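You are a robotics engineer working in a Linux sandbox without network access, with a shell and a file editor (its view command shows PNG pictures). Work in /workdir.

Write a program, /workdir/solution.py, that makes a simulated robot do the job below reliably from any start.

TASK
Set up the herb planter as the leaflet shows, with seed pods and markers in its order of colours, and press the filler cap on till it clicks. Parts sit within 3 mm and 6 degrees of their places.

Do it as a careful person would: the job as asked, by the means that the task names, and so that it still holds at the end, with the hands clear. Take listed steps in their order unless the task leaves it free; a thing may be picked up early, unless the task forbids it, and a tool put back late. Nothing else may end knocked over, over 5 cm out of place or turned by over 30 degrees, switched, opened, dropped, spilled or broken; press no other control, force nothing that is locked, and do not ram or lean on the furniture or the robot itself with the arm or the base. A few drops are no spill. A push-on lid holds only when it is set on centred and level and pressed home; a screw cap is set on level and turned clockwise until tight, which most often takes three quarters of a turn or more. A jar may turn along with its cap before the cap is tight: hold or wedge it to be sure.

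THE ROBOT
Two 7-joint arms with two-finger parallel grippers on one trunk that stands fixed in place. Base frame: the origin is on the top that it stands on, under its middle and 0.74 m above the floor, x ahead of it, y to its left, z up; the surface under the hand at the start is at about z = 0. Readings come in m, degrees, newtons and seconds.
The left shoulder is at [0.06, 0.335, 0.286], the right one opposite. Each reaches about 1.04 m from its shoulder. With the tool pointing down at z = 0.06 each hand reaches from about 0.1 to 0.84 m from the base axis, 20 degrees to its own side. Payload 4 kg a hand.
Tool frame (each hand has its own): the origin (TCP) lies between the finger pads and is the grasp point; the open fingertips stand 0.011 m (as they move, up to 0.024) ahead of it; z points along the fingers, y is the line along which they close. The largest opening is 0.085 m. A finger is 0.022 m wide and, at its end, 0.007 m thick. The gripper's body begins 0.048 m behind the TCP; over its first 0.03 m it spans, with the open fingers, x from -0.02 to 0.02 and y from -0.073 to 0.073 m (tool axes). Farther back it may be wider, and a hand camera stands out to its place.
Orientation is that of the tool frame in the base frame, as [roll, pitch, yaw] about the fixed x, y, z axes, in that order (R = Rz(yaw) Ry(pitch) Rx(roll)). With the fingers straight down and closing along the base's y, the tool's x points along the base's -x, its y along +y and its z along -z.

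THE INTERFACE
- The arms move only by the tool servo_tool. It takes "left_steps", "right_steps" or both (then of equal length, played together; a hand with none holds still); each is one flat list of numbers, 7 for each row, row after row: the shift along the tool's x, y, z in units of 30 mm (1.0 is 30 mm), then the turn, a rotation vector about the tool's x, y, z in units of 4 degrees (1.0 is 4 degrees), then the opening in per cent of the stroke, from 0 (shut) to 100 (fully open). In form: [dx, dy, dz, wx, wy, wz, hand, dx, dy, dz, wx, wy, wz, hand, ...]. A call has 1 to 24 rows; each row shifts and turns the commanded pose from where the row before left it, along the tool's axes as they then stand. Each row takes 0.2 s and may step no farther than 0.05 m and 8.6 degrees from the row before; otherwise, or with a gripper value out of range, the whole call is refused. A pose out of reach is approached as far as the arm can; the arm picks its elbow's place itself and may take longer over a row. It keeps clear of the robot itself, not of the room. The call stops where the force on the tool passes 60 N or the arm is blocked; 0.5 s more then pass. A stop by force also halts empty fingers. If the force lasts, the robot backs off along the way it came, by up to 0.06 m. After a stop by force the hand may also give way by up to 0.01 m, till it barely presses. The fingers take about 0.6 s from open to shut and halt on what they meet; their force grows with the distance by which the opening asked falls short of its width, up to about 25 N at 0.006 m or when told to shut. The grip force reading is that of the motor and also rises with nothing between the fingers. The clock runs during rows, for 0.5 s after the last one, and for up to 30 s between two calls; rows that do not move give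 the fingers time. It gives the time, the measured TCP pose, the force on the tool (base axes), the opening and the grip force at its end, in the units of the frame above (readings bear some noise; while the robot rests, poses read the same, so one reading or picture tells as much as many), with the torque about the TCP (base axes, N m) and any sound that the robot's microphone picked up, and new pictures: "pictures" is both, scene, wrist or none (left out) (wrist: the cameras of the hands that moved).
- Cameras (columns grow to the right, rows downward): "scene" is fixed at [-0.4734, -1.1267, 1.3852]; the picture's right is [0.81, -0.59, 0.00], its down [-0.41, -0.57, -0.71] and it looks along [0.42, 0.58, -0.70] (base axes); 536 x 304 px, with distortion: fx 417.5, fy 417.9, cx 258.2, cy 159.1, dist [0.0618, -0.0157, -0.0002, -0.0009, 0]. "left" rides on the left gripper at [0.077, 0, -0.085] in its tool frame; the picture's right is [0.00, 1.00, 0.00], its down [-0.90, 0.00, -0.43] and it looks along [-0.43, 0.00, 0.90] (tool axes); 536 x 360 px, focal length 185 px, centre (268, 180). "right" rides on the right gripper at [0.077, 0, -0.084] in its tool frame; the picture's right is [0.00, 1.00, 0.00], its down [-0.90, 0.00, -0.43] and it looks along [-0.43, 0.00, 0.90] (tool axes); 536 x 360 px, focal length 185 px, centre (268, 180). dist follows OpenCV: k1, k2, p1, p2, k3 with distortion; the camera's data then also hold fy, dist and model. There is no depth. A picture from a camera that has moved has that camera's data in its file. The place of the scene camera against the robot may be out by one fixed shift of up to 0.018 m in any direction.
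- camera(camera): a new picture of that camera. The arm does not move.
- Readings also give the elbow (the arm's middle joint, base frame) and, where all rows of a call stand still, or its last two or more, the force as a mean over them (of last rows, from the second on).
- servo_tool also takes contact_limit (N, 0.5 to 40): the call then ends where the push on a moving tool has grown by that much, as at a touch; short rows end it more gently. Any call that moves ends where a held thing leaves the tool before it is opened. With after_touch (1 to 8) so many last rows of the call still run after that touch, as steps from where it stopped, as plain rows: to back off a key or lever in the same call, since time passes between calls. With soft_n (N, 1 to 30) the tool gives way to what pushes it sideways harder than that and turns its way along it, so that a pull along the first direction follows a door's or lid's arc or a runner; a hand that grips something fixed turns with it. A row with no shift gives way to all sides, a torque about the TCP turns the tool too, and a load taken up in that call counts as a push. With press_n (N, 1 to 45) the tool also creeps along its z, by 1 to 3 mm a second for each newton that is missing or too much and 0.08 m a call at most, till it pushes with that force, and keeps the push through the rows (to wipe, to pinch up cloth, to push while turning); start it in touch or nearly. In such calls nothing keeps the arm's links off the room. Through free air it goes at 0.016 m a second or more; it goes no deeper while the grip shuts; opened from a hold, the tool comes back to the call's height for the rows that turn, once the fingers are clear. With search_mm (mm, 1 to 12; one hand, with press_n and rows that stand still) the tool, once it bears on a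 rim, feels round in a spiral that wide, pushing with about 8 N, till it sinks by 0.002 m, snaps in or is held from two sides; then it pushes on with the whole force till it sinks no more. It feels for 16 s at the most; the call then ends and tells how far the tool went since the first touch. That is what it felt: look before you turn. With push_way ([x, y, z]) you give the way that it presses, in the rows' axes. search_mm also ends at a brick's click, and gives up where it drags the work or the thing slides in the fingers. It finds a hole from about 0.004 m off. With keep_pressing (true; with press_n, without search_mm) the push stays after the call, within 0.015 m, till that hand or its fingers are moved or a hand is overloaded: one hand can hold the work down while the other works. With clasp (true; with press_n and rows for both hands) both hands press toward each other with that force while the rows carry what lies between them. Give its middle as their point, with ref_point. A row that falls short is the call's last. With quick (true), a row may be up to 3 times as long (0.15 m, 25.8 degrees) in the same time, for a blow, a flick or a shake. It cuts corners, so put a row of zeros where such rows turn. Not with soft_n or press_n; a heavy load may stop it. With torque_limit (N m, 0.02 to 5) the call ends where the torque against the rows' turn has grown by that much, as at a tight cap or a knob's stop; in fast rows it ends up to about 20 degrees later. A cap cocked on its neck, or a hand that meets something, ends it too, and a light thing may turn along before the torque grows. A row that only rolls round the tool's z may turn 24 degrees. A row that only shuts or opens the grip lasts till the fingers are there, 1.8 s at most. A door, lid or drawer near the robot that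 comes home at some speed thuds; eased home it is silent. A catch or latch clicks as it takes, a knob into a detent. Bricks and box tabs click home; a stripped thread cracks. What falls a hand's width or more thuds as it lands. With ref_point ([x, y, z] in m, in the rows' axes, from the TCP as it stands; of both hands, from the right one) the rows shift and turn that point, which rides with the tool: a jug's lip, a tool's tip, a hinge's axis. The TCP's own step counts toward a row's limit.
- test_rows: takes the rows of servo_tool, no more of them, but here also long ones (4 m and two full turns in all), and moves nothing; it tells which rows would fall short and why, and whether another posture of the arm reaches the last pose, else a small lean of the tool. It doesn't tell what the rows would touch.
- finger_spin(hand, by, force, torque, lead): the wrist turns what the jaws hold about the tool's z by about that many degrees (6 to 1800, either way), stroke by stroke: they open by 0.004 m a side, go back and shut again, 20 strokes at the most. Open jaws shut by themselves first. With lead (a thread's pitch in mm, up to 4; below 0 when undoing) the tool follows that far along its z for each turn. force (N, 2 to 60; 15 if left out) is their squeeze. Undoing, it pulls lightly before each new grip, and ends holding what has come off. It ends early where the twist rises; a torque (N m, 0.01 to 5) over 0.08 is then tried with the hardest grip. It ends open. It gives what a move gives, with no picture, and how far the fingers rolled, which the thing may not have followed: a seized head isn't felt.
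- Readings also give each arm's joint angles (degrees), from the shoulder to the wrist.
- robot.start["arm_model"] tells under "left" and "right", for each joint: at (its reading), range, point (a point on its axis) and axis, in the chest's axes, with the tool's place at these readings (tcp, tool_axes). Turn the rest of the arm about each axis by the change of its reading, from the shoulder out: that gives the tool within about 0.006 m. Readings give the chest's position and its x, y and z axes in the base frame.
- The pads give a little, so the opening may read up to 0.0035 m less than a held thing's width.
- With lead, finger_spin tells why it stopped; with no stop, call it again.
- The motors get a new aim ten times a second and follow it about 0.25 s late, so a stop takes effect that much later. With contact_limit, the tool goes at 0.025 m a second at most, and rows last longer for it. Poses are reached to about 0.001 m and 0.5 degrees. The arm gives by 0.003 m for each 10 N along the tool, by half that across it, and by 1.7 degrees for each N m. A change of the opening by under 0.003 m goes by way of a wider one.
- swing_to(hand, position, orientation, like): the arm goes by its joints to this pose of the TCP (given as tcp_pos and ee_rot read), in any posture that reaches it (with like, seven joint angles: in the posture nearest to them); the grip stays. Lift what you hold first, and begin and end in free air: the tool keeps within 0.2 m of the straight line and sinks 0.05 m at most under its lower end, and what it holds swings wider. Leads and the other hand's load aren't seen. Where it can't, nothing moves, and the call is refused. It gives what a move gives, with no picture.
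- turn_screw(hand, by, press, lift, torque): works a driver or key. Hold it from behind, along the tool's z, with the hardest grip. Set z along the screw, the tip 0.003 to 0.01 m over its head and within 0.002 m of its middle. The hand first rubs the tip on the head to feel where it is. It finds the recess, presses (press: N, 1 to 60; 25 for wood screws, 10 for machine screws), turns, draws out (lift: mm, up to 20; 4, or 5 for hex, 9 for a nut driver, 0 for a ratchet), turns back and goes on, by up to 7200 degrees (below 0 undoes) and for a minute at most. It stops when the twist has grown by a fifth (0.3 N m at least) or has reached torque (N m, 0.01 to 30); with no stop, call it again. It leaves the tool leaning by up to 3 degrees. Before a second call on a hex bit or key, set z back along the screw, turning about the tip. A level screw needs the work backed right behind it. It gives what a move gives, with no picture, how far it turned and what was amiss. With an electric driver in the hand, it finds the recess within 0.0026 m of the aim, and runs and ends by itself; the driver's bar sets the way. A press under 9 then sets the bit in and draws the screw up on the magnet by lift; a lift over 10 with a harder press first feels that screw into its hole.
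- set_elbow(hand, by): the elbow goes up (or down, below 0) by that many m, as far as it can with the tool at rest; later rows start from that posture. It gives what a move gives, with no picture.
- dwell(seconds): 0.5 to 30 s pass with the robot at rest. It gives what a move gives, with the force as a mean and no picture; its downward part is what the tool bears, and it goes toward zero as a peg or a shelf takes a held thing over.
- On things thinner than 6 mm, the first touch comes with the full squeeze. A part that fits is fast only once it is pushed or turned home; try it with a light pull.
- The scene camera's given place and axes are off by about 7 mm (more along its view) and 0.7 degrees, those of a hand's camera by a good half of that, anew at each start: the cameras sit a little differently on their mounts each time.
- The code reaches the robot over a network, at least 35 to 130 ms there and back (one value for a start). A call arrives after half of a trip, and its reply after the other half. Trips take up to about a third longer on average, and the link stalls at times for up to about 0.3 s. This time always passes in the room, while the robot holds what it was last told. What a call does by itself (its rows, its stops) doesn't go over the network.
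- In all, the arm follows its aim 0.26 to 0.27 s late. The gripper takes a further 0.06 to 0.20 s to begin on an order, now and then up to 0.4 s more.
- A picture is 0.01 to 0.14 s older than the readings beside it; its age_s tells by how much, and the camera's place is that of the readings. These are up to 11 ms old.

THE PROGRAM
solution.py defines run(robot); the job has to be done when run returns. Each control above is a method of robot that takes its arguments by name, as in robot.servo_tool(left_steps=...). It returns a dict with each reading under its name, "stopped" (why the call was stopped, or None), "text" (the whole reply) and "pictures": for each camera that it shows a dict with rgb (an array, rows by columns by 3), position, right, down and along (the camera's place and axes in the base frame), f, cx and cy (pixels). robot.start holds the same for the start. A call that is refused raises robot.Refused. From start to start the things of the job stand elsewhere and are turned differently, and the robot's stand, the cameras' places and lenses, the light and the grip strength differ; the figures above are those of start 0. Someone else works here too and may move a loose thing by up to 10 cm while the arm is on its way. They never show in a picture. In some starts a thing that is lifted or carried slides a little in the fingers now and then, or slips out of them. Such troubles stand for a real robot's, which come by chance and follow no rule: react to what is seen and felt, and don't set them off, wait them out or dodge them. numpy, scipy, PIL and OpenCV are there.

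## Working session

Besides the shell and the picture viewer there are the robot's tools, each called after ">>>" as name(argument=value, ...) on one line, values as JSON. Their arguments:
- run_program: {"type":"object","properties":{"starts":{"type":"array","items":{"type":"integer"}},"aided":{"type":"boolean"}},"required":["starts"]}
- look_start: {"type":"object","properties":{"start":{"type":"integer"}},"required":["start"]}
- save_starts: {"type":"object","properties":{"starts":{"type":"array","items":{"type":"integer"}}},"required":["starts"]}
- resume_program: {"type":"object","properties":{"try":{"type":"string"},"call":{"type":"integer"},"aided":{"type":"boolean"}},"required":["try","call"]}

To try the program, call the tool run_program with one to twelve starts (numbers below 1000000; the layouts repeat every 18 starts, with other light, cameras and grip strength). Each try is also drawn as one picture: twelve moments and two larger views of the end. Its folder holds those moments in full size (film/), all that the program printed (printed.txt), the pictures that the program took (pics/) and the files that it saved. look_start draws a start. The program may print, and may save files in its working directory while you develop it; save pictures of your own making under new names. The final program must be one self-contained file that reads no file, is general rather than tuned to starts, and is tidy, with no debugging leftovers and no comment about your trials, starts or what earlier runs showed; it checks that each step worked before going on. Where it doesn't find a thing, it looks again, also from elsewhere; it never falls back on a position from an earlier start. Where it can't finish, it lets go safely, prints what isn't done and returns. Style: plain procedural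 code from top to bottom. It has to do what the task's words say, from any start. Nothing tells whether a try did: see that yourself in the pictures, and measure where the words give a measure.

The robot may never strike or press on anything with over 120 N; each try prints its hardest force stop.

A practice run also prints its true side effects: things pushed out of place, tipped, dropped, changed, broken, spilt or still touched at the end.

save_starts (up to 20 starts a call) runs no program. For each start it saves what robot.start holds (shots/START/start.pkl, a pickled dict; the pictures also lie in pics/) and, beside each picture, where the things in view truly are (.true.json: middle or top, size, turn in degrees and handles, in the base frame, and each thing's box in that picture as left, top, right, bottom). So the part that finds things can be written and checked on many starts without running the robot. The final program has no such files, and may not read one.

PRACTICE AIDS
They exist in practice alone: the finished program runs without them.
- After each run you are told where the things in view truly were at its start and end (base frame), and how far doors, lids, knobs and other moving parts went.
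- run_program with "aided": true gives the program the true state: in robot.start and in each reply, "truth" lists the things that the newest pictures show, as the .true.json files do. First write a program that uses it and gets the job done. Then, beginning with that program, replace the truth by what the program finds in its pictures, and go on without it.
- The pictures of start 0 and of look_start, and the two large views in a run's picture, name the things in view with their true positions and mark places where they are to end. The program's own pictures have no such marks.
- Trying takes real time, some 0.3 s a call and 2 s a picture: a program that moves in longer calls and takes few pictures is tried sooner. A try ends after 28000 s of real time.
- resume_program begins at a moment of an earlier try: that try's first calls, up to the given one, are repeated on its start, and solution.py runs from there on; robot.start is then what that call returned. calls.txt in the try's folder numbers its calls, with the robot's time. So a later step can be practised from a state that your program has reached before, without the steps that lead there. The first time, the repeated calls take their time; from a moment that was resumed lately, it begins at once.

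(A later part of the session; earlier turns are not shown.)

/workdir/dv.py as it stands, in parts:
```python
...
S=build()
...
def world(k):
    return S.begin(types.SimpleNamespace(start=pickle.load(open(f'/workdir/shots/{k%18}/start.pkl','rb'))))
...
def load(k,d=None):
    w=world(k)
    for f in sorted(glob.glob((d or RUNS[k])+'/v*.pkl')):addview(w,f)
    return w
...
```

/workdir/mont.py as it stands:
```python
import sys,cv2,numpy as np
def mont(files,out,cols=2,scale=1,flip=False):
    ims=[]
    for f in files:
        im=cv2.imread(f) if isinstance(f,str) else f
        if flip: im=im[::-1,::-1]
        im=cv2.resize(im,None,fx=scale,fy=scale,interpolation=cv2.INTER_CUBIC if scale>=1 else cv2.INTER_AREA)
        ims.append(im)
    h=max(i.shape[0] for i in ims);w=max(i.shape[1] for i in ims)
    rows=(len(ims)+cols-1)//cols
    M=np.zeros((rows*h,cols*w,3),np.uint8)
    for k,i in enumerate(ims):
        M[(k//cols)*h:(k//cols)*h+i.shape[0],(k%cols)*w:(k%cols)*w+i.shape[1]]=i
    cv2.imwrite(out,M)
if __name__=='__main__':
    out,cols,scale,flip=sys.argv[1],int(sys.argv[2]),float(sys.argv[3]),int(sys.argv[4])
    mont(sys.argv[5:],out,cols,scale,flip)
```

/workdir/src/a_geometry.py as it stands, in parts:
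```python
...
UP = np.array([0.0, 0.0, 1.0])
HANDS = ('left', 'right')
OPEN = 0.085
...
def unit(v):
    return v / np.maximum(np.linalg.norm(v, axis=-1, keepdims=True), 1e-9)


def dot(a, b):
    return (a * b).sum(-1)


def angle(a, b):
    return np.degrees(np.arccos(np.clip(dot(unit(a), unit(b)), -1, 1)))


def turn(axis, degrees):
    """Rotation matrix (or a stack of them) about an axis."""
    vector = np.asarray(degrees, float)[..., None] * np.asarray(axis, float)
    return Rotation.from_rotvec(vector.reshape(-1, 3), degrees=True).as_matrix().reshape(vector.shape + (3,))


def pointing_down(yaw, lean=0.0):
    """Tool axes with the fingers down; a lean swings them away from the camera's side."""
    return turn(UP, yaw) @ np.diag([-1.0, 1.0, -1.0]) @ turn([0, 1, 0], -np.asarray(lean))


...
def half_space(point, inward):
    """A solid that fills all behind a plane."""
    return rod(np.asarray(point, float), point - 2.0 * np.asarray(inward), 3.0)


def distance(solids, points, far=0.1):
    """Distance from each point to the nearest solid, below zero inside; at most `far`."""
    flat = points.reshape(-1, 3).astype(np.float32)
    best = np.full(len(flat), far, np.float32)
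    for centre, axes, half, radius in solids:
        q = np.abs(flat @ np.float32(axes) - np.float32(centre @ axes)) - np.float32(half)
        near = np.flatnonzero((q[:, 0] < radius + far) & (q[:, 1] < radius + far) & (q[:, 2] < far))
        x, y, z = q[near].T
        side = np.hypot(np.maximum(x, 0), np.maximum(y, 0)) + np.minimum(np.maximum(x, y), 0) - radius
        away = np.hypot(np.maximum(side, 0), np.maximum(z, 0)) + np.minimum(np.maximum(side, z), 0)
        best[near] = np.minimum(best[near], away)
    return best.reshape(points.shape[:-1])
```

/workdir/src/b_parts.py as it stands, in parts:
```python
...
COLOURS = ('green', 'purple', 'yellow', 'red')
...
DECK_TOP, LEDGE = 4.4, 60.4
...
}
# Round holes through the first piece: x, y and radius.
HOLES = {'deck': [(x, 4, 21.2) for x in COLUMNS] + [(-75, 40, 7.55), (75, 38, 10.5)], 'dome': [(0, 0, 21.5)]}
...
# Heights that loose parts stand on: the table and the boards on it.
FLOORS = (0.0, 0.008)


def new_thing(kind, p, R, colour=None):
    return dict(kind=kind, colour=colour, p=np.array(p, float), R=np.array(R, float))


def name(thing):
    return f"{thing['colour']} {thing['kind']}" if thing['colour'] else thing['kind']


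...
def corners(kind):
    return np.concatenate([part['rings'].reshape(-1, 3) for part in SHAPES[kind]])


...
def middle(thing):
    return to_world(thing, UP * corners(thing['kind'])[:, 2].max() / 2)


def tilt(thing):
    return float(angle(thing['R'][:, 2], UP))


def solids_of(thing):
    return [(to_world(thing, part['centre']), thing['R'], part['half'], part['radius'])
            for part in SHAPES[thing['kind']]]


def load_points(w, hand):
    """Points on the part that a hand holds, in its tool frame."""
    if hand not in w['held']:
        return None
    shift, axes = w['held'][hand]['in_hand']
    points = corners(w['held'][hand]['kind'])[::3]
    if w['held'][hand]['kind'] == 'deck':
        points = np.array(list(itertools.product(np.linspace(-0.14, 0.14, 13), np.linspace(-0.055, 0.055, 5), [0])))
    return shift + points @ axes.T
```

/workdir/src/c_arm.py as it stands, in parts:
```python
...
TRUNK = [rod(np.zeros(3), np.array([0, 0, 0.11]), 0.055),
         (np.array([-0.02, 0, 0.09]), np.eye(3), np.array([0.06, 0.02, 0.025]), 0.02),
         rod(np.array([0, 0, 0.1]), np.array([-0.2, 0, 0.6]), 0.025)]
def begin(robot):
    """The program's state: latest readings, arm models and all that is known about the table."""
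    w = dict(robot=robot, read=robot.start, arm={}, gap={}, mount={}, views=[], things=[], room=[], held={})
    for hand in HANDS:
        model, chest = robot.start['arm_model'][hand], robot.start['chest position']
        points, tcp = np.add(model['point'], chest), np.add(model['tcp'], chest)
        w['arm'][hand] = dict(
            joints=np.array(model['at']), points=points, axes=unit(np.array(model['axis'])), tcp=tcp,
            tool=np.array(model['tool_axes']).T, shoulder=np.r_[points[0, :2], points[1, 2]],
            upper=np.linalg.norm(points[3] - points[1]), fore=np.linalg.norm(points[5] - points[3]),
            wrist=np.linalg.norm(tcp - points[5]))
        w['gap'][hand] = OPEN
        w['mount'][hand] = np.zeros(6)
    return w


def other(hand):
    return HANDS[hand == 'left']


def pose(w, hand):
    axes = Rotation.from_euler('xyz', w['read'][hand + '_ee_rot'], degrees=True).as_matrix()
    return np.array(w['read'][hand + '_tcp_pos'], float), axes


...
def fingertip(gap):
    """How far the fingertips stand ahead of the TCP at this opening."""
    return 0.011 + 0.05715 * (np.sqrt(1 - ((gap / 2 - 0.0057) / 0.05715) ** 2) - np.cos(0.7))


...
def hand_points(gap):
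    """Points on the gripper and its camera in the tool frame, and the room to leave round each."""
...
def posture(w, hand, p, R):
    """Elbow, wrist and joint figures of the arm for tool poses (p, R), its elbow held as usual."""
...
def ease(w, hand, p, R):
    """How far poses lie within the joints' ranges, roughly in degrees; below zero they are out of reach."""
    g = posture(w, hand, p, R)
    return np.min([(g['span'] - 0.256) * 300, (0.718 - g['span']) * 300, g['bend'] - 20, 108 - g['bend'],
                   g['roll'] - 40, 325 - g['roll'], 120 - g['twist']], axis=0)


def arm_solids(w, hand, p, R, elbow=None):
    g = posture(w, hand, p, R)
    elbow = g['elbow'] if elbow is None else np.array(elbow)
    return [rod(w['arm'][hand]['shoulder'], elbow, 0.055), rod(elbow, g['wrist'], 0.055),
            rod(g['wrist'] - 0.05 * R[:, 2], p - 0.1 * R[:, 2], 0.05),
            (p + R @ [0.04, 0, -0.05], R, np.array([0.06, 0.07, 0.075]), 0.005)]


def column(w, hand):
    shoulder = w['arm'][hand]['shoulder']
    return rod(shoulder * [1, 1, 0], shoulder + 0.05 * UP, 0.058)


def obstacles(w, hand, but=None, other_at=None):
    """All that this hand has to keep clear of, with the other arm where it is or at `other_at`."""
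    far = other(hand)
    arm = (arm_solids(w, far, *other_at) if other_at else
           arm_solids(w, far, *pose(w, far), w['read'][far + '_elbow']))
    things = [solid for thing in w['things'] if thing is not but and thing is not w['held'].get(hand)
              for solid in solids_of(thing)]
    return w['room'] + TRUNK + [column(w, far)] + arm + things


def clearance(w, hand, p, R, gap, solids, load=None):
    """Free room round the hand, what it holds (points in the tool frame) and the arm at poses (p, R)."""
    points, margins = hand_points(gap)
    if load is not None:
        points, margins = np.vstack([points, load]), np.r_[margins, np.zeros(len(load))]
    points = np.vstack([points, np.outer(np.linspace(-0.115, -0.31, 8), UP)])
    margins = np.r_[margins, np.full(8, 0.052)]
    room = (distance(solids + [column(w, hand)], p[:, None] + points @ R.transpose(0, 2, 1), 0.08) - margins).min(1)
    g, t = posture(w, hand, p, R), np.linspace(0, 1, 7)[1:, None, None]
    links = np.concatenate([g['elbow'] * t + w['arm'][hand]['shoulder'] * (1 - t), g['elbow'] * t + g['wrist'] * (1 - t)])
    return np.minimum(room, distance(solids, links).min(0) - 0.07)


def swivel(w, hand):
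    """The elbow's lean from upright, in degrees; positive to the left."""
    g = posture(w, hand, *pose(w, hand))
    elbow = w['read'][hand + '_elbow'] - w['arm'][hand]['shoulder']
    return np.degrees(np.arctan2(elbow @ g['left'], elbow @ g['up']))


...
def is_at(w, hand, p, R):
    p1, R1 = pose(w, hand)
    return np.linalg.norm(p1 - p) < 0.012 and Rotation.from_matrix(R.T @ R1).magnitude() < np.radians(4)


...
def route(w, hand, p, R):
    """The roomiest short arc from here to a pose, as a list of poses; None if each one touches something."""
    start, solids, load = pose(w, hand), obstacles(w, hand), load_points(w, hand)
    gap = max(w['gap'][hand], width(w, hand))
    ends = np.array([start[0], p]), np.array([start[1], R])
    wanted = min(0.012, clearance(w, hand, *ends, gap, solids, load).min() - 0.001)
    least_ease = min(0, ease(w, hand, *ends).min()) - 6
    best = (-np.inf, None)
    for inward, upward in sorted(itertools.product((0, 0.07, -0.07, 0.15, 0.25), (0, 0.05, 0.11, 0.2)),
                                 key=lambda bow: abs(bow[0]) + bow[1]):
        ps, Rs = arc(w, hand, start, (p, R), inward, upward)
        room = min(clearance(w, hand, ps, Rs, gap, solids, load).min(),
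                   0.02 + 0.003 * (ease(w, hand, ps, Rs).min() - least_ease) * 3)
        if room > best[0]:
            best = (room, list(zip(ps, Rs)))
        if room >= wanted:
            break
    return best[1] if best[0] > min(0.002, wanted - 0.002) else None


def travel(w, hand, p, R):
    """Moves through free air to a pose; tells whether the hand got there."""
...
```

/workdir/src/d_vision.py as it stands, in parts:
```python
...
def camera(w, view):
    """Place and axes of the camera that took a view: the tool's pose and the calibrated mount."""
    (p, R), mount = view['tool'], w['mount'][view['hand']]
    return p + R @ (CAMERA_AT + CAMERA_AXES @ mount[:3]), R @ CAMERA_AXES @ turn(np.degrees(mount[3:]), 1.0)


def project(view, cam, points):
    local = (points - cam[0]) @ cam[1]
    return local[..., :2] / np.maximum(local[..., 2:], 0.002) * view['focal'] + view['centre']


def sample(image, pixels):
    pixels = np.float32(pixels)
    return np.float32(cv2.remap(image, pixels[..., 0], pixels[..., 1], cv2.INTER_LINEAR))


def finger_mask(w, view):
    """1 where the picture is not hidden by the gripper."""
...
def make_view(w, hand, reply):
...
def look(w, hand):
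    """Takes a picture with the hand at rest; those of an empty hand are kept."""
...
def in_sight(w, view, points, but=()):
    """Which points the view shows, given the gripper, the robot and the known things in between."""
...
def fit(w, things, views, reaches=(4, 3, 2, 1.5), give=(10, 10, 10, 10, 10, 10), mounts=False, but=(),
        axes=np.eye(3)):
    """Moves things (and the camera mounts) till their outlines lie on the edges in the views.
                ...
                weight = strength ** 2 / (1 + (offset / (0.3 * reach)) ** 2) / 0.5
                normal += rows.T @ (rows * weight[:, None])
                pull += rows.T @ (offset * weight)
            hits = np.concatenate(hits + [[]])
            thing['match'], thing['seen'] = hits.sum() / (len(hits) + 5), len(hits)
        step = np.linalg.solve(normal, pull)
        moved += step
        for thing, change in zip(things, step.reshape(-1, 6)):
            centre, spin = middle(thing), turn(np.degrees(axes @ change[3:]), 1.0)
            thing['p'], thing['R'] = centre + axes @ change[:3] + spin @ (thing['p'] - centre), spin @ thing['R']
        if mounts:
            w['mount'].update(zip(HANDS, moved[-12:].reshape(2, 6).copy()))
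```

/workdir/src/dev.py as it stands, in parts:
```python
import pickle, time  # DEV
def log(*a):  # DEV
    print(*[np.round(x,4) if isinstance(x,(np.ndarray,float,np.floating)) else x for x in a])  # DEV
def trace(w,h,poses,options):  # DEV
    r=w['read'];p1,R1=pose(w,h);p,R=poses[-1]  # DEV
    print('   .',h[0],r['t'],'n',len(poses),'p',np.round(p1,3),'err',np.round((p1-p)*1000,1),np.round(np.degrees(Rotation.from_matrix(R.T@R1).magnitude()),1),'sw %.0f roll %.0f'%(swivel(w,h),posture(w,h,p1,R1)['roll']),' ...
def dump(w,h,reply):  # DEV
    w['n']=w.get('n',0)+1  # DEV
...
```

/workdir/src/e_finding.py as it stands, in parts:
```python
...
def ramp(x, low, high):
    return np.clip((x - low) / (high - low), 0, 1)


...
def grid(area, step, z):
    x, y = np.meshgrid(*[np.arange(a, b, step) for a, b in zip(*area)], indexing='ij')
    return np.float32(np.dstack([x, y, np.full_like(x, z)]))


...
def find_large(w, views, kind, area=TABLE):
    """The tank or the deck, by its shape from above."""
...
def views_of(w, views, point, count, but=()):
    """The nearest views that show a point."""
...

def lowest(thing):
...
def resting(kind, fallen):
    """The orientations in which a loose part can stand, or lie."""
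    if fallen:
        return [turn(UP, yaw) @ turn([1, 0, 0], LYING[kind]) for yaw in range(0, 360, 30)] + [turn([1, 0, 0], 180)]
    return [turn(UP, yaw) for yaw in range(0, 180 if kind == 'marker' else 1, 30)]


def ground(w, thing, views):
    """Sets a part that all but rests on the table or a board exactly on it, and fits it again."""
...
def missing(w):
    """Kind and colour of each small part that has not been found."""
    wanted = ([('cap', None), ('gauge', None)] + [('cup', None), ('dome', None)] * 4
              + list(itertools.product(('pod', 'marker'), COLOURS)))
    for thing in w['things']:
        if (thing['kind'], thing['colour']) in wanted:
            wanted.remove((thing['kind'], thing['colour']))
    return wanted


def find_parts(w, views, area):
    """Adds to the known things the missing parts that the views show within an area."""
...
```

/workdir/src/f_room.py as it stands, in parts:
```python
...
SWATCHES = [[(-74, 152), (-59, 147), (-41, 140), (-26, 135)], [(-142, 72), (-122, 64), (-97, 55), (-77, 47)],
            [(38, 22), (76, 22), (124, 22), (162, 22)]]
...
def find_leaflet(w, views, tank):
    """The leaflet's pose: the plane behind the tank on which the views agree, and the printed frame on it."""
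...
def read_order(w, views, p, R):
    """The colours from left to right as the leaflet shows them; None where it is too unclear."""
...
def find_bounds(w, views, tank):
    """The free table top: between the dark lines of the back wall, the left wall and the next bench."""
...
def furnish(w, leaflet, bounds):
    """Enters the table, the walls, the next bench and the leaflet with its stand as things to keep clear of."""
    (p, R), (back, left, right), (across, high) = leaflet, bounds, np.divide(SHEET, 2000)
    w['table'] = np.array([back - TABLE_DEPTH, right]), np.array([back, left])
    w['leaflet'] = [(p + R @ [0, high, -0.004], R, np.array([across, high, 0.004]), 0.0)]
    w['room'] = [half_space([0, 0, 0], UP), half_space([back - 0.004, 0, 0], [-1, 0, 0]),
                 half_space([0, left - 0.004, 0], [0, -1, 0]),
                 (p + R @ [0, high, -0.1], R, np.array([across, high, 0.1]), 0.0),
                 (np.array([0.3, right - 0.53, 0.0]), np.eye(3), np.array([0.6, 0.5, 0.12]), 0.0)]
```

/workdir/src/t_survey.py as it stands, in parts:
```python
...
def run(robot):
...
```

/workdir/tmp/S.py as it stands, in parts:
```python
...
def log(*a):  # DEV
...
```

```bash
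cd /workdir; python - <<'E'
s=open('/workdir/src/e_finding.py').read()
s=s.replace("""    wanted = ([('cap', None), ('gauge', None)] + [('cup', None), ('dome', None)] * 4
              + list(itertools.product(('pod', 'marker'), COLOURS)))""","""    wanted = (list(itertools.product(('pod', 'marker'), COLOURS)) + [('cap', None), ('gauge', None)]
              + [('cup', None), ('dome', None)] * 4)""")
s=s.replace("return [turn(UP, yaw) for yaw in range(0, 180 if kind == 'marker' else 1, 30)]","return [turn(UP, -yaw) for yaw in range(0, 1 if kind in ROUND else 180, 30)]")
open('/workdir/src/e_finding.py','w').write(s)
s=open('/workdir/src/d_vision.py').read()
s=s.replace("""            centre, spin = middle(thing), turn(np.degrees(axes @ change[3:]), 1.0)
""","""            centre, spin, axis = middle(thing), axes @ change[3:], thing['R'][:, 2]
            spin = turn(np.degrees(spin - axis * (spin @ axis) * (thing['kind'] in ROUND)), 1.0)
""")
open('/workdir/src/d_vision.py','w').write(s)
s=open('/workdir/src/b_parts.py').read()
s=s.replace("# Round holes through","ROUND = ('cap', 'gauge', 'cup', 'pod', 'dome')\n# Round holes through")
s=s.replace("""FLOORS = (0.0, 0.008)
""","""FLOORS = (0.0, 0.008)
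# Nothing on the table is this high; the hands and what they hold travel above it.
CRUISE = 0.115
# In mm: the width that the fingers hold, and how far above the foot they have to stay.
GRIPS = dict(deck=(8, 11), cap=(27.5, 8), gauge=(13.5, 58), cup=(40, 50.6), pod=(35, 58.5), marker=(4, 29), dome=(47.5, 21))
# In mm: where the foot ends in the deck's frame (x is None where the column gives it), and how deep the part goes in.
SEATS = dict(deck=(0, 0, LEDGE, 6), cap=(75, 38, -1.6, 6), gauge=(-75, 40, -45.6, 50), cup=(None, 4, -41.9, 46),
             pod=(None, 4, -39, 57), marker=(None, -39, 4.6, 12), dome=(None, 4, 7.5, 22))
""")
s=s.replace('''def load_points(w, hand):
    """Points on the part that a hand holds, in its tool frame."""
    if hand not in w['held']:
        return None
    shift, axes = w['held'][hand]['in_hand']
    points = corners(w['held'][hand]['kind'])[::3]
    if w['held'][hand]['kind'] == 'deck':
        points = np.array(list(itertools.product(np.linspace(-0.14, 0.14, 13), np.linspace(-0.055, 0.055, 5), [0])))
    return shift + points @ axes.T
''','''def known(w, kind):
    return next((thing for thing in w['things'] if thing['kind'] == kind), None)


def forget(w, thing):
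    w['things'] = [each for each in w['things'] if each is not thing]


def points_in_hand(kind, hold):
    """Points on a part in the tool frame, for a hold: the part's foot and axes in that frame."""
    points = corners(kind)[::3]
    if kind == 'deck':
        points = np.array(list(itertools.product(np.linspace(-0.14, 0.14, 13), np.linspace(-0.055, 0.055, 5), [0])))
    return hold[0] + points @ hold[1].T


def load_points(w, hand):
    held = w['held'].get(hand)
    return points_in_hand(held['kind'], held['hold']) if held else None
''')
open('/workdir/src/b_parts.py','w').write(s)
s=open('/workdir/src/c_arm.py').read()
s=s.replace("start, solids, load = pose(w, hand), obstacles(w, hand), load_points(w, hand)","start, load = pose(w, hand), load_points(w, hand)\n    solids = obstacles(w, hand) + [half_space(UP * CRUISE, UP)]")
s=s.replace("views=[], things=[], room=[], held={})","views=[], things=[], room=[], held={},\n             park={}, failed=[])")
s=s.replace('''def obstacles(w, hand, but=None, other_at=None):
    """All that this hand has to keep clear of, with the other arm where it is or at `other_at`."""
    far = other(hand)
    arm = (arm_solids(w, far, *other_at) if other_at else
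           arm_solids(w, far, *pose(w, far), w['read'][far + '_elbow']))
''','''def obstacles(w, hand, but=None, parked=False):
    """All that this hand has to keep clear of, with the other arm where it is, or parked."""
    far = other(hand)
    arm = (arm_solids(w, far, *w['park'][far]) if parked and w['park'] else
           arm_solids(w, far, *pose(w, far), w['read'][far + '_elbow']))
''')
s=s.replace("""    room = (distance(solids + [column(w, hand)], p[:, None] + points @ R.transpose(0, 2, 1), 0.08) - margins).min(1)
""","""    points = p[:, None] + points @ R.transpose(0, 2, 1)
    room = (distance(solids + [column(w, hand)], points, 0.08) - margins).min(1)
""")
open('/workdir/src/c_arm.py','w').write(s)
s=open('/workdir/src/a_geometry.py').read()
s=s.replace("""    for centre, axes, half, radius in solids:
        q =""","""    low, high = flat.min(0, initial=9) - far, flat.max(0, initial=-9) + far
    for centre, axes, half, radius in solids:
        if (np.maximum(low - centre, centre - high) > abs(axes) @ (half + [radius, radius, 0])).any():
            continue
        q =""")
open('/workdir/src/a_geometry.py','w').write(s)
E
cat > src/g_looking.py <<'E'
# ---------------------------------------------------------------- looking round

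def ring_pose(w, hand, bearing, radius, z, lean=0, roll=180):
    """Tool poses given by their bearing and distance from the shoulder."""
    radius, z = np.asarray(radius)[..., None], np.asarray(z)[..., None]
    p = w['arm'][hand]['shoulder'] * [1, 1, 0] + turn(UP, bearing)[..., 0] * radius + UP * z
    return p, pointing_down(np.add(bearing, roll), lean)


def free_poses(w, hand, room, *choices):
    """Those of all the ring poses made from these choices that the hand can take with room to spare."""
    p, R = ring_pose(w, hand, *np.transpose(list(itertools.product(*choices))))
    keep = ease(w, hand, p, R) > 6
    p, R, solids = p[keep], R[keep], obstacles(w, hand, parked=True) + [half_space(UP * CRUISE, UP)]
    keep = clearance(w, hand, p, R, OPEN, solids) > room
    return p[keep], R[keep]


def choose_parking(w):
    """For each hand, a pose as far out to its own side as the room allows."""
    bearings = dict(left=range(55, -30, -5), right=range(-55, 30, 5))
    poses = {hand: free_poses(w, hand, 0.02, bearings[hand], [0.33], [0.34]) for hand in HANDS}
    w['park'] = {hand: (p[0], R[0]) if len(p) else pose(w, hand) for hand, (p, R) in poses.items()}


def park(w, hand):
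    if w['park'] and not is_at(w, hand, *w['park'][hand]):
        travel(w, hand, *w['park'][hand])


def sight_lines(view, cam, points):
    """The directions from points to one or more cameras, and what each look is worth (0 to 1)."""
    rays = cam[0] - points
    shown = sample(view['free'], project(view, cam, points).reshape(-1, len(points), 2)).reshape(rays.shape[:-1])
    return unit(rays), shown * ramp(np.linalg.norm(rays, axis=-1), 0.5, 0.22) * ramp(unit(rays)[..., 2], 0.35, 0.6)


def survey(w, points, wanted, views=(), hands=HANDS, most=10):
    """Takes pictures till each point has been seen well `wanted` times, from different sides; gives the views."""
    views, need, earlier = list(views), np.full(len(points), float(wanted)), []

    def worth(directions, quality):
        for old, old_quality in earlier:
            quality = quality * (1 - old_quality * ramp(dot(directions, old), 0.88, 0.99))
        return np.minimum(quality, need)

    def count(view):
        directions, quality = sight_lines(view, camera(w, view), points)
        inside = [thing for thing in w['things'] if distance(solids_of(thing), points).max() < 0.004]
        need[:] -= worth(directions, quality * (0.2 + 0.8 * in_sight(w, view, points, inside)))
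        earlier.append((directions, quality))
    for view in views:
        count(view)
    for hand in sorted(hands, key=lambda hand: abs(w['arm'][hand]['shoulder'][1] - points[:, 1].mean())):
        if hand in w['held'] or need.mean() < 0.05:
            continue
        p, R = free_poses(w, hand, 0.02, range(-100, 101, 15), (0.22, 0.31, 0.41, 0.52), (0.18, 0.27), (-25, 0, 25),
                          (75, 125, 180, 235, 285))
        lens = dict(next(view for view in w['views'] if view['hand'] == hand), tool=pose(w, hand), gap=OPEN)
        lens['free'] = finger_mask(w, lens)
        places, axes = camera(w, dict(lens, tool=(p, R)))
        lines, fresh = sight_lines(lens, (places[:, None], axes), points), np.ones(len(p))
        for _ in range(most):
            gain, here = worth(*lines).sum(1) * fresh, pose(w, hand)
            if gain.max(initial=0) < 0.3 + 0.03 * len(points):
                break
            best = np.argmax(gain / (1 + np.linalg.norm(p - here[0], axis=1) + angle(R[..., 0], here[1][:, 0]) / 300))
            fresh[best], w['gap'][hand] = 0, OPEN
            park(w, other(hand))
            if travel(w, hand, p[best], R[best]):
                views.append(look(w, hand))
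                count(views[-1])
    log('survey', len(points), 'views', len(views), 'need', need.mean())  # DEV
    return views


def table_points(w, area):
    points = grid((np.maximum(area[0], w['table'][0]), np.minimum(area[1], w['table'][1])), 0.045, 0.03).reshape(-1, 3)
    return np.float64(points[distance(w['room'][1:] + TRUNK + [column(w, hand) for hand in HANDS], points) > 0.015])


def first_look(w):
    """From high up, finds the tank, the leaflet and the walls; tells whether all of them were found."""
    w['room'] = [half_space(UP * CRUISE, UP), half_space([0.62, 0, 0], [-1, 0, 0]),
                 half_space([0, max(0.45, pose(w, 'left')[0][1] + 0.09), 0], [0, -1, 0])]
    w['views'] = [make_view(w, hand, w['robot'].start) for hand in HANDS]
    rounds = [[(42, 0.46, 0.3, 35, 318), (20, 0.37, 0.3, 30, 310), (50, 0.4, 0.32, -25), (15, 0.4, 0.32, -25),
               (-25, 0.4, 0.32, -25), (-50, 0.28, 0.28), (-10, 0.28, 0.28), (35, 0.28, 0.28), (70, 0.28, 0.28)],
              [(60, 0.5, 0.33, -25), (55, 0.42, 0.3, 30, 300), (35, 0.42, 0.33, -25), (0, 0.42, 0.33, -25)]]
    for poses in rounds:
        for ring in poses:
            if travel(w, 'right', *ring_pose(w, 'right', *ring)):
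                look(w, 'right')
        w['things'] = []
        tank = find_large(w, w['views'], 'tank')
        w['things'] = [tank]
        calibrate(w, [tank], w['views'])
        leaflet, bounds = find_leaflet(w, w['views'], tank), find_bounds(w, w['views'], tank)
        if tank['match'] > 0.6 and leaflet and None not in bounds:
            furnish(w, leaflet, bounds)
            choose_parking(w)
            return True
    return False


def calibrate(w, things, views):
    """Fits the large parts together with the places of the cameras on the hands."""
    fit(w, things, views, (8, 6, 5, 4, 3, 2, 1.5, 1.5), give=(10, 10, 3, 2, 2, 5), mounts=True)
    for view in w['views']:
        view['free'] = finger_mask(w, view)
    log('calibrate', [(t['kind'], np.round(t['p'], 4).tolist(), round(tilt(t), 1), round(float(t['match']), 2)) for t in things], *[np.round(m * 1000, 1) for m in w['mount'].values()])  # DEV


def colour_order(w):
    """Reads the order of colours from the leaflet, from closer up where it is unclear."""
    p, R = w['sheet']
    for wanted in (2, 4, 0):
        order = read_order(w, w['views'], p, R)
        if order or not wanted:
            return order
        survey(w, p + np.c_[np.concatenate(SWATCHES), np.full(12, 5)] @ R.T / 1000, wanted, most=wanted)


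def search(w, near=None, views=()):
    """Looks for the missing parts: round a place first, then all over the table."""
    areas = [w['table']] if near is None else [(near[:2] - 0.15, near[:2] + 0.15), w['table']]
    for area in areas:
        views = survey(w, table_points(w, area), 2.2, views)
        if not known(w, 'deck'):
            deck = find_large(w, views, 'deck', w['table'])
            deck['since'] = min(view['time'] for view in views)
            calibrate(w, [deck, known(w, 'tank')], views)
            w['things'] += [deck] * int(deck['match'] > 0.6)
        find_parts(w, views, area)
        audit(w)  # DEV
        if known(w, 'deck') and not missing(w):
            return


def track(w, thing, view):
    """Fits a thing again in a new view: True if it is still there, False if not, None if the view can't tell."""
    trial = dict(thing)
    fit(w, [trial], [view], (5, 3, 2, 1.5), give=(3, 3, 1, 1, 1, 3), but=[thing])
    clear = trial['seen'] > 25 and np.linalg.norm(camera(w, view)[0] - thing['p']) < 0.32
    if trial['match'] > (0.35 if thing['kind'] == 'dome' else 0.45):
        shift = np.linalg.norm(middle(trial) - middle(thing))
        return trial if shift < 0.008 else False
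    return False if clear else None


def check_parts(w, view, target):
    """Checks in a new view that the target and the parts near it are where they were; looks for those that aren't."""
    gone = []
    for thing in w['things']:
        if thing['kind'] != 'tank' and 'seat' not in thing and np.linalg.norm(thing['p'] - target['p']) < 0.2:
            found = track(w, thing, view)
            if found is False or thing is target and not found:
                gone.append(thing)
                log('GONE', name(thing), thing['p'], found)  # DEV
            elif thing is target:
                if np.linalg.norm(middle(found) - middle(thing)) > 0.003:
                    thing['since'] = view['time']
                views = views_of(w, [each for each in w['views'] if each['time'] >= thing['since']], middle(thing), 4, [thing])
                thing.update(found)
                fit(w, [thing], views or [view], (2, 1.5), give=(3, 3, 2, 2, 2, 3))
                if thing['kind'] != 'deck':
                    ground(w, thing, views or [view])
    for thing in gone:
        forget(w, thing)
    return gone


E
sed -i "s/    w\['leaflet'\] = \[/    w['sheet'] = leaflet\n    w['leaflet'] = [/" src/f_room.py
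cat > src/h_planning.py <<'E'
# ---------------------------------------------------------------- planning

LEANS = (0, 10, -10, 20, -20, 30, -30, 40, -40, 50, -50)


def seat_pose(w, kind, column_x, base=None):
    """Where a part's foot and axes are to end."""
    base, (x, y, z, _) = base or known(w, 'tank' if kind == 'deck' else 'deck'), SEATS[kind]
    level = turn(unit(np.cross(base['R'][:, 2], UP)), tilt(base)) @ base['R']
    foot = np.r_[base['p'][:2], 0 if kind == 'deck' else LEDGE / 1000]
    return foot + level @ [column_x if x is None else x, y, z] / 1000, level


def hold_for(kind, spin, lean, across):
    """A part's foot and axes in the tool frame, for fingers that are spun about its axis and lean against it."""
    R, low = pointing_down(spin, lean), GRIPS[kind][1] / 1000
    side = 1 if R[2, 0] < 0 else -1
    corner = unit(R[:, 0] * [side, side, 0]) * 0.011 * max(0.2, 1 - abs(lean) / 42) + UP * low
    return R.T @ (R @ [side * 0.011, 0, fingertip(across)] - corner), R.T


def tool_pose(p, R, hold):
    """The tool's pose with the held part at (p, R); R may be a stack."""
    axes = R @ hold[1].T
    return p - axes @ hold[0], axes


def lifted(p, R, gap, load=None):
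    """The poses straight above at which the hand and its load are at cruising height."""
    points = hand_points(gap)[0] if load is None else np.vstack([hand_points(gap)[0], load])
    return p + UP * (CRUISE + 0.014 - p[..., 2] - (R[..., 2, :] @ points.T).min(-1))[..., None]


def rate(w, hand, p, R, gaps, solids, load):
    """How good tool poses are to go straight down to and up from; minus infinity where they won't do."""
    top, score = lifted(p, R, gaps[0], load), np.full(len(p), -np.inf)
    slack = np.minimum(ease(w, hand, p, R), ease(w, hand, top, R))
    some = np.flatnonzero(slack > 0)
    if len(some):
        p, R, top, rise = p[some], R[some], top[some], UP * 0.012
        room = np.min([clearance(w, hand, at, R, gap, solids) for at, gap in (
            (p, gaps[0]), (p, gaps[1]), (p + rise, gaps[1]), (p + 3 * rise, gaps[1]))]
            + [clearance(w, hand, top, R, gaps[1], solids, load) - 0.004], axis=0)
        score[some] = np.where(room > 0.0004, np.sqrt(ramp(room, 0, 0.008)) + 0.7 * ramp(slack[some], 0, 20), -np.inf)
        for failed_hand, failed_p, failed_R in w['failed']:
            alike = (np.linalg.norm(p - failed_p, axis=1) < 0.02) & (angle(R[..., 0], failed_R[:, 0]) < 25)
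            score[some] -= 0.6 * alike * (failed_hand == hand)
    return score


def spins_about(kind, R):
    """The orientations in which a part looks the same as at R, and what each costs."""
    spins = np.arange(0, 360, 15 if kind in ROUND else 180 if kind == 'marker' else 360)
    return R @ turn(UP, spins), 0.8 * (spins > 0) * (kind == 'marker')


def best_setting(w, hand, thing, hold, across, p, R):
    """The best way to set a held part down at (p, R): its score and the part's axes."""
    axes, cost = spins_about(thing['kind'], R)
    score = rate(w, hand, *tool_pose(p, axes, hold), (across, across + 0.008), obstacles(w, hand, thing, True),
                 points_in_hand(thing['kind'], hold)) - cost
    return score.max(), axes[score.argmax()]


def grasps(w, thing):
    """Yields the good ways to pick a part up: for each hand and lean, the best spin and opening."""
    kind, across = thing['kind'], GRIPS[thing['kind']][0] / 1000
    sides = dict(deck=[(90, across, 0), (270, across, 0)],
                 marker=[(0, across, 0), (180, across, 0), (90, 0.0315, 0.7), (270, 0.0315, 0.7)]).get(kind, [(0, across, 0)])
    axes = thing['R'] @ turn(UP, np.arange(0, 360, 15 if kind in ROUND else 360))
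    for hand in HANDS:
        solids = obstacles(w, hand, thing, True) + [half_space(UP * max(0, lowest(thing) - 0.0005), UP)]
        for lean, (spin, across, cost) in itertools.product(LEANS, sides):
            hold = hold_for(kind, spin, lean, across)
            p, R = tool_pose(thing['p'], axes, hold)
            cost += abs(lean) / 70 + ramp(angle(R[..., 2], -UP), 40, 60) + 2 * abs(R[:, 2, 1])
            for spare, narrow in ((0.026, 0), (0.012, 0.3)):
                score = rate(w, hand, p, R, (across, across + spare), solids, points_in_hand(kind, hold)) - cost - narrow
                if score.max() > -np.inf:
                    yield dict(score=score.max(), hand=hand, thing=thing, hold=hold, across=across, gap=across + spare,
                               spin=thing['R'].T @ axes[score.argmax()], lean=lean)
                if score.max() > 1:
                    break


def plan_move(w, things, goals):
    """The best grasp with which one of the things can be set at one of its goals: (key, foot, axes)."""
    best = None
    for grasp in sorted((grasp for thing in things for grasp in grasps(w, thing)), key=lambda grasp: -grasp['score']):
        if best and grasp['score'] + 1.7 <= best['total'] + 0.1:
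            break
        for key, p, R in goals(grasp['thing']):
            total = grasp['score'] + best_setting(w, grasp['hand'], grasp['thing'], grasp['hold'], grasp['across'], p, R)[0]
            if total > (best['total'] if best else -np.inf):
                best = dict(grasp, total=total, goal=key)
    return best


E
cat > t7.py <<'E'
from dv import *
S.log=lambda *a:None
for k in map(int,sys.argv[1:]):
    w=world(k);w.update(pickle.load(open(f'/workdir/tmp/world{k}.pkl','rb')));S.choose_parking(w);out=[];t0=time.time()
    order=dict(zip(S.COLOURS,S.COLUMNS))
    for kind in('deck','cap','gauge','cup','pod','marker','dome'):
        free=list(S.COLUMNS)
        while True:
            things=[t for t in w['things'] if t['kind']==kind and 'seat' not in t]
            if not things:break
            goals=lambda t:[(c,*S.seat_pose(w,kind,c)) for c in([order[t['colour']]] if t['colour'] else free if kind in('cup','dome') else [0])]
            pl=S.plan_move(w,things,goals)
            if pl is None:t=things[0];c=goals(t)[0][0];out.append('%s:NONE(%s %d)'%(S.name(t),np.round(t['p'],2),len(list(S.grasps(w,t)))))
            else:t=pl['thing'];c=pl['goal'];out.append('%s:%s%d/%.1f'%(kind[:3],pl['hand'][0],pl['lean'],pl['total']))
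            t['p'],t['R']=S.seat_pose(w,kind,c);t['seat']=c
            if c in free:free.remove(c)
    print(k,round(time.time()-t0),np.round(w['park']['left'][0][:2],2),' '.join(out))
E
export OMP_NUM_THREADS=1 OPENBLAS_NUM_THREADS=1; (python t7.py 0 1 2 3 4 5 6 7 > tmp/a.txt 2>&1 & sleep 2; python t7.py 8 9 10 11 12 13 14 15 > tmp/b.txt 2>&1; wait); cat tmp/a.txt tmp/b.txt
```

```text
Still running in the background as job /tmp/bash_jobs.1000/8289dfd0c881 (pid 3107).
```

```bash
cd /workdir; kill -- -$(cat /tmp/bash_jobs.1000/8289dfd0c881/pid); cat tmp/a.txt tmp/b.txt; cat > t8.py <<'E'
from dv import *
import cProfile,pstats
S.log=lambda *a:None
k=0;w=world(k);w.update(pickle.load(open(f'/workdir/tmp/world{k}.pkl','rb')));S.choose_parking(w)
d=S.known(w,'deck');d['p'],d['R']=S.seat_pose(w,'deck',0)
things=[t for t in w['things'] if t['kind']=='cup'][:2]
cProfile.run("pl=S.plan_move(w,things,lambda t:[(c,*S.seat_pose(w,'cup',c)) for c in S.COLUMNS])",'tmp/prof');pstats.Stats('tmp/prof').sort_stats('cumtime').print_stats(12)
E
OMP_NUM_THREADS=1 timeout 300 python t8.py | tail -18 | cut -c1-130
```

```text
   Ordered by: cumulative time
   List reduced from 134 to 12 due to restriction <12>

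   ncalls  tottime  percall  cumtime  percall filename:lineno(function)
        1    0.000    0.000    8.819    8.819 {built-in method builtins.exec}
        1    0.000    0.000    8.819    8.819 <string>:1(<module>)
        1    0.001    0.001    8.819    8.819 /workdir/tmp/S.py:1236(plan_move)
      126    0.022    0.000    8.534    0.068 /workdir/tmp/S.py:1184(rate)
      530    0.175    0.000    8.020    0.015 /workdir/tmp/S.py:296(clearance)
     1060    5.057    0.005    6.158    0.006 /workdir/tmp/S.py:62(distance)
       56    0.003    0.000    5.082    0.091 /workdir/tmp/S.py:1207(best_setting)
14917/8569    0.024    0.000    3.724    0.000 {built-in method builtins.sorted}
       39    0.000    0.000    3.710    0.095 /workdir/tmp/S.py:1239(<genexpr>)
       40    0.004    0.000    3.710    0.093 /workdir/tmp/S.py:1215(grasps)
      842    0.162    0.000    1.016    0.001 /workdir/tmp/S.py:247(posture)
```

```bash
cd /workdir; python - <<'E'
s=open('/workdir/src/h_planning.py').read()
a=s.index("def grasps(")
s=s[:a]+'''def grasps(w, thing, hand, lean):
    """Yields the ways in which a hand can pick a part up at this lean: the best spin for each opening."""
    kind, across = thing['kind'], GRIPS[thing['kind']][0] / 1000
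    sides = dict(deck=[(90, across, 0), (270, across, 0)],
                 marker=[(0, across, 0), (180, across, 0), (90, 0.0315, 0.7), (270, 0.0315, 0.7)]).get(kind, [(0, across, 0)])
    axes = thing['R'] @ turn(UP, np.arange(0, 360, 15 if kind in ROUND else 360))
    solids = obstacles(w, hand, thing, True) + [half_space(UP * max(0, lowest(thing) - 0.0005), UP)]
    for spin, across, cost in sides:
        hold = hold_for(kind, spin, lean, across)
        p, R = tool_pose(thing['p'], axes, hold)
        cost += abs(lean) / 70 + ramp(angle(R[..., 2], -UP), 40, 60) + 2 * abs(R[:, 2, 1])
        for spare, narrow in ((0.026, 0), (0.012, 0.3)):
            score = rate(w, hand, p, R, (across, across + spare), solids, points_in_hand(kind, hold)) - cost - narrow
            if score.max() > -np.inf:
                yield dict(score=score.max(), hand=hand, thing=thing, hold=hold, across=across, gap=across + spare,
                           spin=thing['R'].T @ axes[score.argmax()], lean=lean)
            if score.max() > 1.3 - cost.min():
                break


def plan_move(w, things, goals):
    """A good grasp with which one of the things can be set at one of its goals: (key, foot, axes). None if none."""
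    best = dict(total=-np.inf)
    hands = sorted(HANDS, key=lambda hand: is_at(w, hand, *w['park'][hand]))
    for lean, hand, thing in itertools.product(LEANS, hands, things):
        if best['total'] > 2 * FULL_MARKS - 0.25 - abs(lean) / 70:
            break
        for grasp in grasps(w, thing, hand, lean):
            for key, p, R in goals(thing):
                if grasp['score'] + FULL_MARKS > best['total'] + 0.15:
                    total = grasp['score'] + best_setting(w, hand, thing, grasp['hold'], grasp['across'], p, R)[0]
                    if total > best['total']:
                        best = dict(grasp, total=total, goal=key)
    return best if 'goal' in best else None


'''
s=s.replace("LEANS = (0, 10, -10, 20, -20, 30, -30, 40, -40, 50, -50)","LEANS = (0, 10, -10, 20, -20, 30, -30, 40, -40, 50, -50)\nFULL_MARKS = 1.7")
a=s.index("def rate(");b=s.index("def spins_about")
s=s[:a]+'''def rate(w, hand, p, R, gaps, solids, load):
    """How good tool poses are to go straight down to and up from; minus infinity where they won't do."""
    top = lifted(p, R, gaps[0], load)
    slack = np.minimum(ease(w, hand, p, R), ease(w, hand, top, R))
    room = np.where(slack > 0, 0.008, 0)
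    for at, gap, carried in ((p, gaps[1], None), (p, gaps[0], None), (p + UP * 0.012, gaps[1], None),
                             (p + UP * 0.036, gaps[1], None), (top, gaps[1], load)):
        some = room > 0.0004
        if some.any():
            room[some] = np.minimum(room[some], clearance(w, hand, at[some], R[some], gap, solids, carried))
    score = np.where(room > 0.0004, np.sqrt(ramp(room, 0, 0.008)) + 0.7 * ramp(slack, 0, 20), -np.inf)
    for failed_hand, failed_p, failed_R in w['failed']:
        alike = (np.linalg.norm(p - failed_p, axis=1) < 0.02) & (angle(R[..., 0], failed_R[:, 0]) < 25)
        score -= 0.6 * alike * (failed_hand == hand)
    return score


'''+s[b:]
open('/workdir/src/h_planning.py','w').write(s)
s=open('/workdir/src/c_arm.py').read()
a=s.index("def clearance(");b=s.index("def swivel")
s=s[:a]+'''def clearance(w, hand, p, R, gap, solids, load=None):
    """Free room, up to 0.025 m, round the hand, its load (points in the tool frame) and the arm at poses (p, R)."""
    (points, margins), own = hand_points(gap), solids + [column(w, hand)]
    tips = margins < 0.002
    groups = [(points[tips], margins[tips]), (points[~tips], margins[~tips]),
              (np.outer(np.linspace(-0.115, -0.31, 8), UP), 0.052)] + ([] if load is None else [(load, 0)])
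    rooms = [(distance(own, p[:, None] + points @ R.transpose(0, 2, 1), 0.025 + np.max(margins)) - margins).min(1)
             for points, margins in groups]
    g, t = posture(w, hand, p, R), np.linspace(0, 1, 7)[1:, None, None]
    links = np.concatenate([g['elbow'] * t + w['arm'][hand]['shoulder'] * (1 - t), g['elbow'] * t + g['wrist'] * (1 - t)])
    return np.min(rooms + [distance(solids, links).min(0) - 0.07], axis=0)


'''+s[b:]
open('/workdir/src/c_arm.py','w').write(s)
E
sed -i "s/%(S.name(t),np.round(t\['p'\],2),len(list(S.grasps(w,t))))/%(S.name(t),np.round(t['p'],2),sum(len(list(S.grasps(w,t,h,l))) for h in S.HANDS for l in S.LEANS))/; s/' '.join(out))/' '.join(out),flush=True)/" t7.py
export OMP_NUM_THREADS=1 OPENBLAS_NUM_THREADS=1; (timeout 500 python t7.py 0 1 2 3 4 5 6 7 > tmp/a.txt 2>&1 & sleep 2; timeout 500 python t7.py 8 9 10 11 12 13 14 15 > tmp/b.txt 2>&1; wait); cat tmp/a.txt tmp/b.txt | sed 's/[a-z]*:[lr]0\/3\.[0-9] *//g'
```

```text
0 30 [0.35 0.5 ] cap:l10/2.5 cup:l10/2.9 cup:l-10/2.9 cup:l10/2.8 cup:r30/2.5 pod:l0/2.9 pod:l0/2.9 pod:l0/2.9 pod:r10/2.7 mar:l30/2.4 mar:l40/1.9 dom:r10/3.1 dom:r20/2.9
1 27 [0.39 0.33] cap:NONE([ 0.09  0.16 -0.  ] 19) gau:l10/3.1 cup:l0/2.9 cup:r10/2.8 cup:r0/2.8 cup:r10/2.8 pod:l0/2.9 pod:r10/2.8 pod:r10/2.8 pod:r20/2.6 mar:l-10/3.2 dom:r10/3.1 dom:r10/3.0 dom:r20/2.8
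2 24 [0.39 0.33] dec:r10/3.0 cap:l-10/2.3 cup:r10/2.9 cup:l-20/2.7 cup:r40/2.4 pod:l0/2.9 pod:r0/2.8 pod:r10/2.8 pod:r20/2.6 mar:l-10/3.1 dom:r10/3.1 dom:r10/3.0
3 20 [0.39 0.33] dec:r10/2.9 cap:l20/2.3 cup:r0/2.9 cup:r10/2.9 cup:r10/2.8 cup:r20/2.7 pod:l0/2.9 pod:r10/2.8 pod:r10/2.8 pod:r30/2.4 mar:l-10/3.2 dom:l10/3.1 dom:r10/3.1 dom:r20/2.9
4 23 [0.39 0.33] dec:r10/3.0 cap:l-10/2.6 gau:l10/3.2 cup:r10/2.9 cup:l-10/2.9 cup:r10/2.7 pod:r0/2.9 pod:r0/2.8 pod:r10/2.8 pod:r10/2.6 mar:l-10/3.1 mar:r0/2.7 dom:r10/3.1 dom:r10/3.0
5 25 [0.39 0.33] cap:l10/2.4 cup:l0/2.9 cup:l0/2.9 cup:r10/2.9 cup:r10/2.8 pod:r0/2.9 pod:r10/2.8 pod:r10/2.8 pod:r40/2.3 mar:l-10/3.2 dom:r20/3.0 dom:r20/2.8
6 23 [0.39 0.33] cap:l-10/2.6 cup:r10/2.9 cup:r10/2.9 cup:r20/2.7 pod:l0/2.9 pod:r0/2.8 pod:r10/2.8 pod:r40/2.3 mar:l-10/3.2 dom:r10/3.1 dom:r10/3.0
7 27 [0.39 0.33] dec:r10/3.0 cap:l-10/2.6 cup:l0/2.9 cup:r10/2.9 cup:r10/2.8 cup:r20/2.7 pod:l0/2.9 pod:r10/2.8 pod:l10/2.8 pod:r20/2.5 mar:l-10/3.2 dom:r10/3.1 dom:r10/3.0 dom:r20/2.9
8 25 [0.39 0.33] dec:l20/2.9 cap:r10/2.6 cup:r0/2.9 cup:r10/2.9 cup:r10/2.8 cup:r10/2.8 pod:r0/2.9 pod:r10/2.8 pod:r40/2.3 pod:r40/2.3 mar:l-10/3.3 dom:r10/3.1 dom:r10/3.0 dom:r20/2.9
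9 24 [0.38 0.39] dec:r10/3.0 cap:NONE([0.19 0.27 0.01] 0) cup:r10/2.8 cup:r20/2.7 cup:r50/1.5 pod:r0/2.9 pod:r10/2.8 pod:r20/2.6 pod:l20/2.5 dom:r10/3.1 dom:r10/3.0 dom:r20/2.9
10 30 [0.25 0.6 ] deck:NONE([0.33 0.45 0.01] 9) cap:NONE([ 0.09  0.47 -0.  ] 9) cup:l10/2.9 cup:r10/2.8 cup:NONE([0.2  0.04 0.01] 2) pod:l0/2.9 pod:r0/2.9 pod:l0/2.9 pod:r-20/2.5 mar:l10/3.1 dom:r10/3.1 dom:l0/2.9
11 28 [0.39 0.33] dec:l0/2.9 cap:NONE([ 0.19  0.14 -0.  ] 22) cup:l0/2.8 cup:r10/2.8 cup:r10/2.7 cup:r40/2.2 pod:r0/2.9 pod:r0/2.8 pod:r10/2.8 pod:l20/2.6 mar:l-10/3.2 dom:r10/2.9
12 18 [0.39 0.33] cap:r10/2.5 cup:l0/2.9 cup:r10/2.8 cup:r10/2.8 pod:l-10/3.3 pod:r10/2.8 purple pod:NONE([ 0.21 -0.52  0.01] 4) yellow pod:NONE([ 0.52 -0.43  0.01] 0) mar:l-10/3.2 dom:r10/3.1 dom:r10/3.0 dom:l-20/2.8
13 30 [0.35 0.5 ] cap:l0/2.7 gau:l10/3.1 cup:r10/2.9 cup:l10/2.9 pod:l0/2.9 pod:r10/2.8 pod:r20/2.6 pod:r40/2.3 mar:l40/2.5 mar:l20/2.2 mar:l40/1.9 dom:l10/3.1 dom:r10/3.1 dom:l-20/2.8
14 26 [0.31 0.54] dec:l10/2.9 cap:r0/2.6 cup:r0/2.9 cup:l0/2.9 cup:r10/2.8 cup:r20/2.6 pod:l0/2.9 pod:l0/2.9 pod:r10/2.8 pod:l20/2.6 mar:l30/2.8 dom:l20/2.6
15 31 [0.38 0.39] dec:r10/3.0 cap:NONE([0.5  0.22 0.  ] 21) cup:l0/2.9 cup:l0/2.9 cup:l0/2.9 cup:r20/2.6 pod:l0/2.9 pod:r10/2.8 pod:r10/2.8 pod:r10/2.7 mar:r0/2.6 mar:l40/2.0 dom:r10/3.1 dom:l30/2.2
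```

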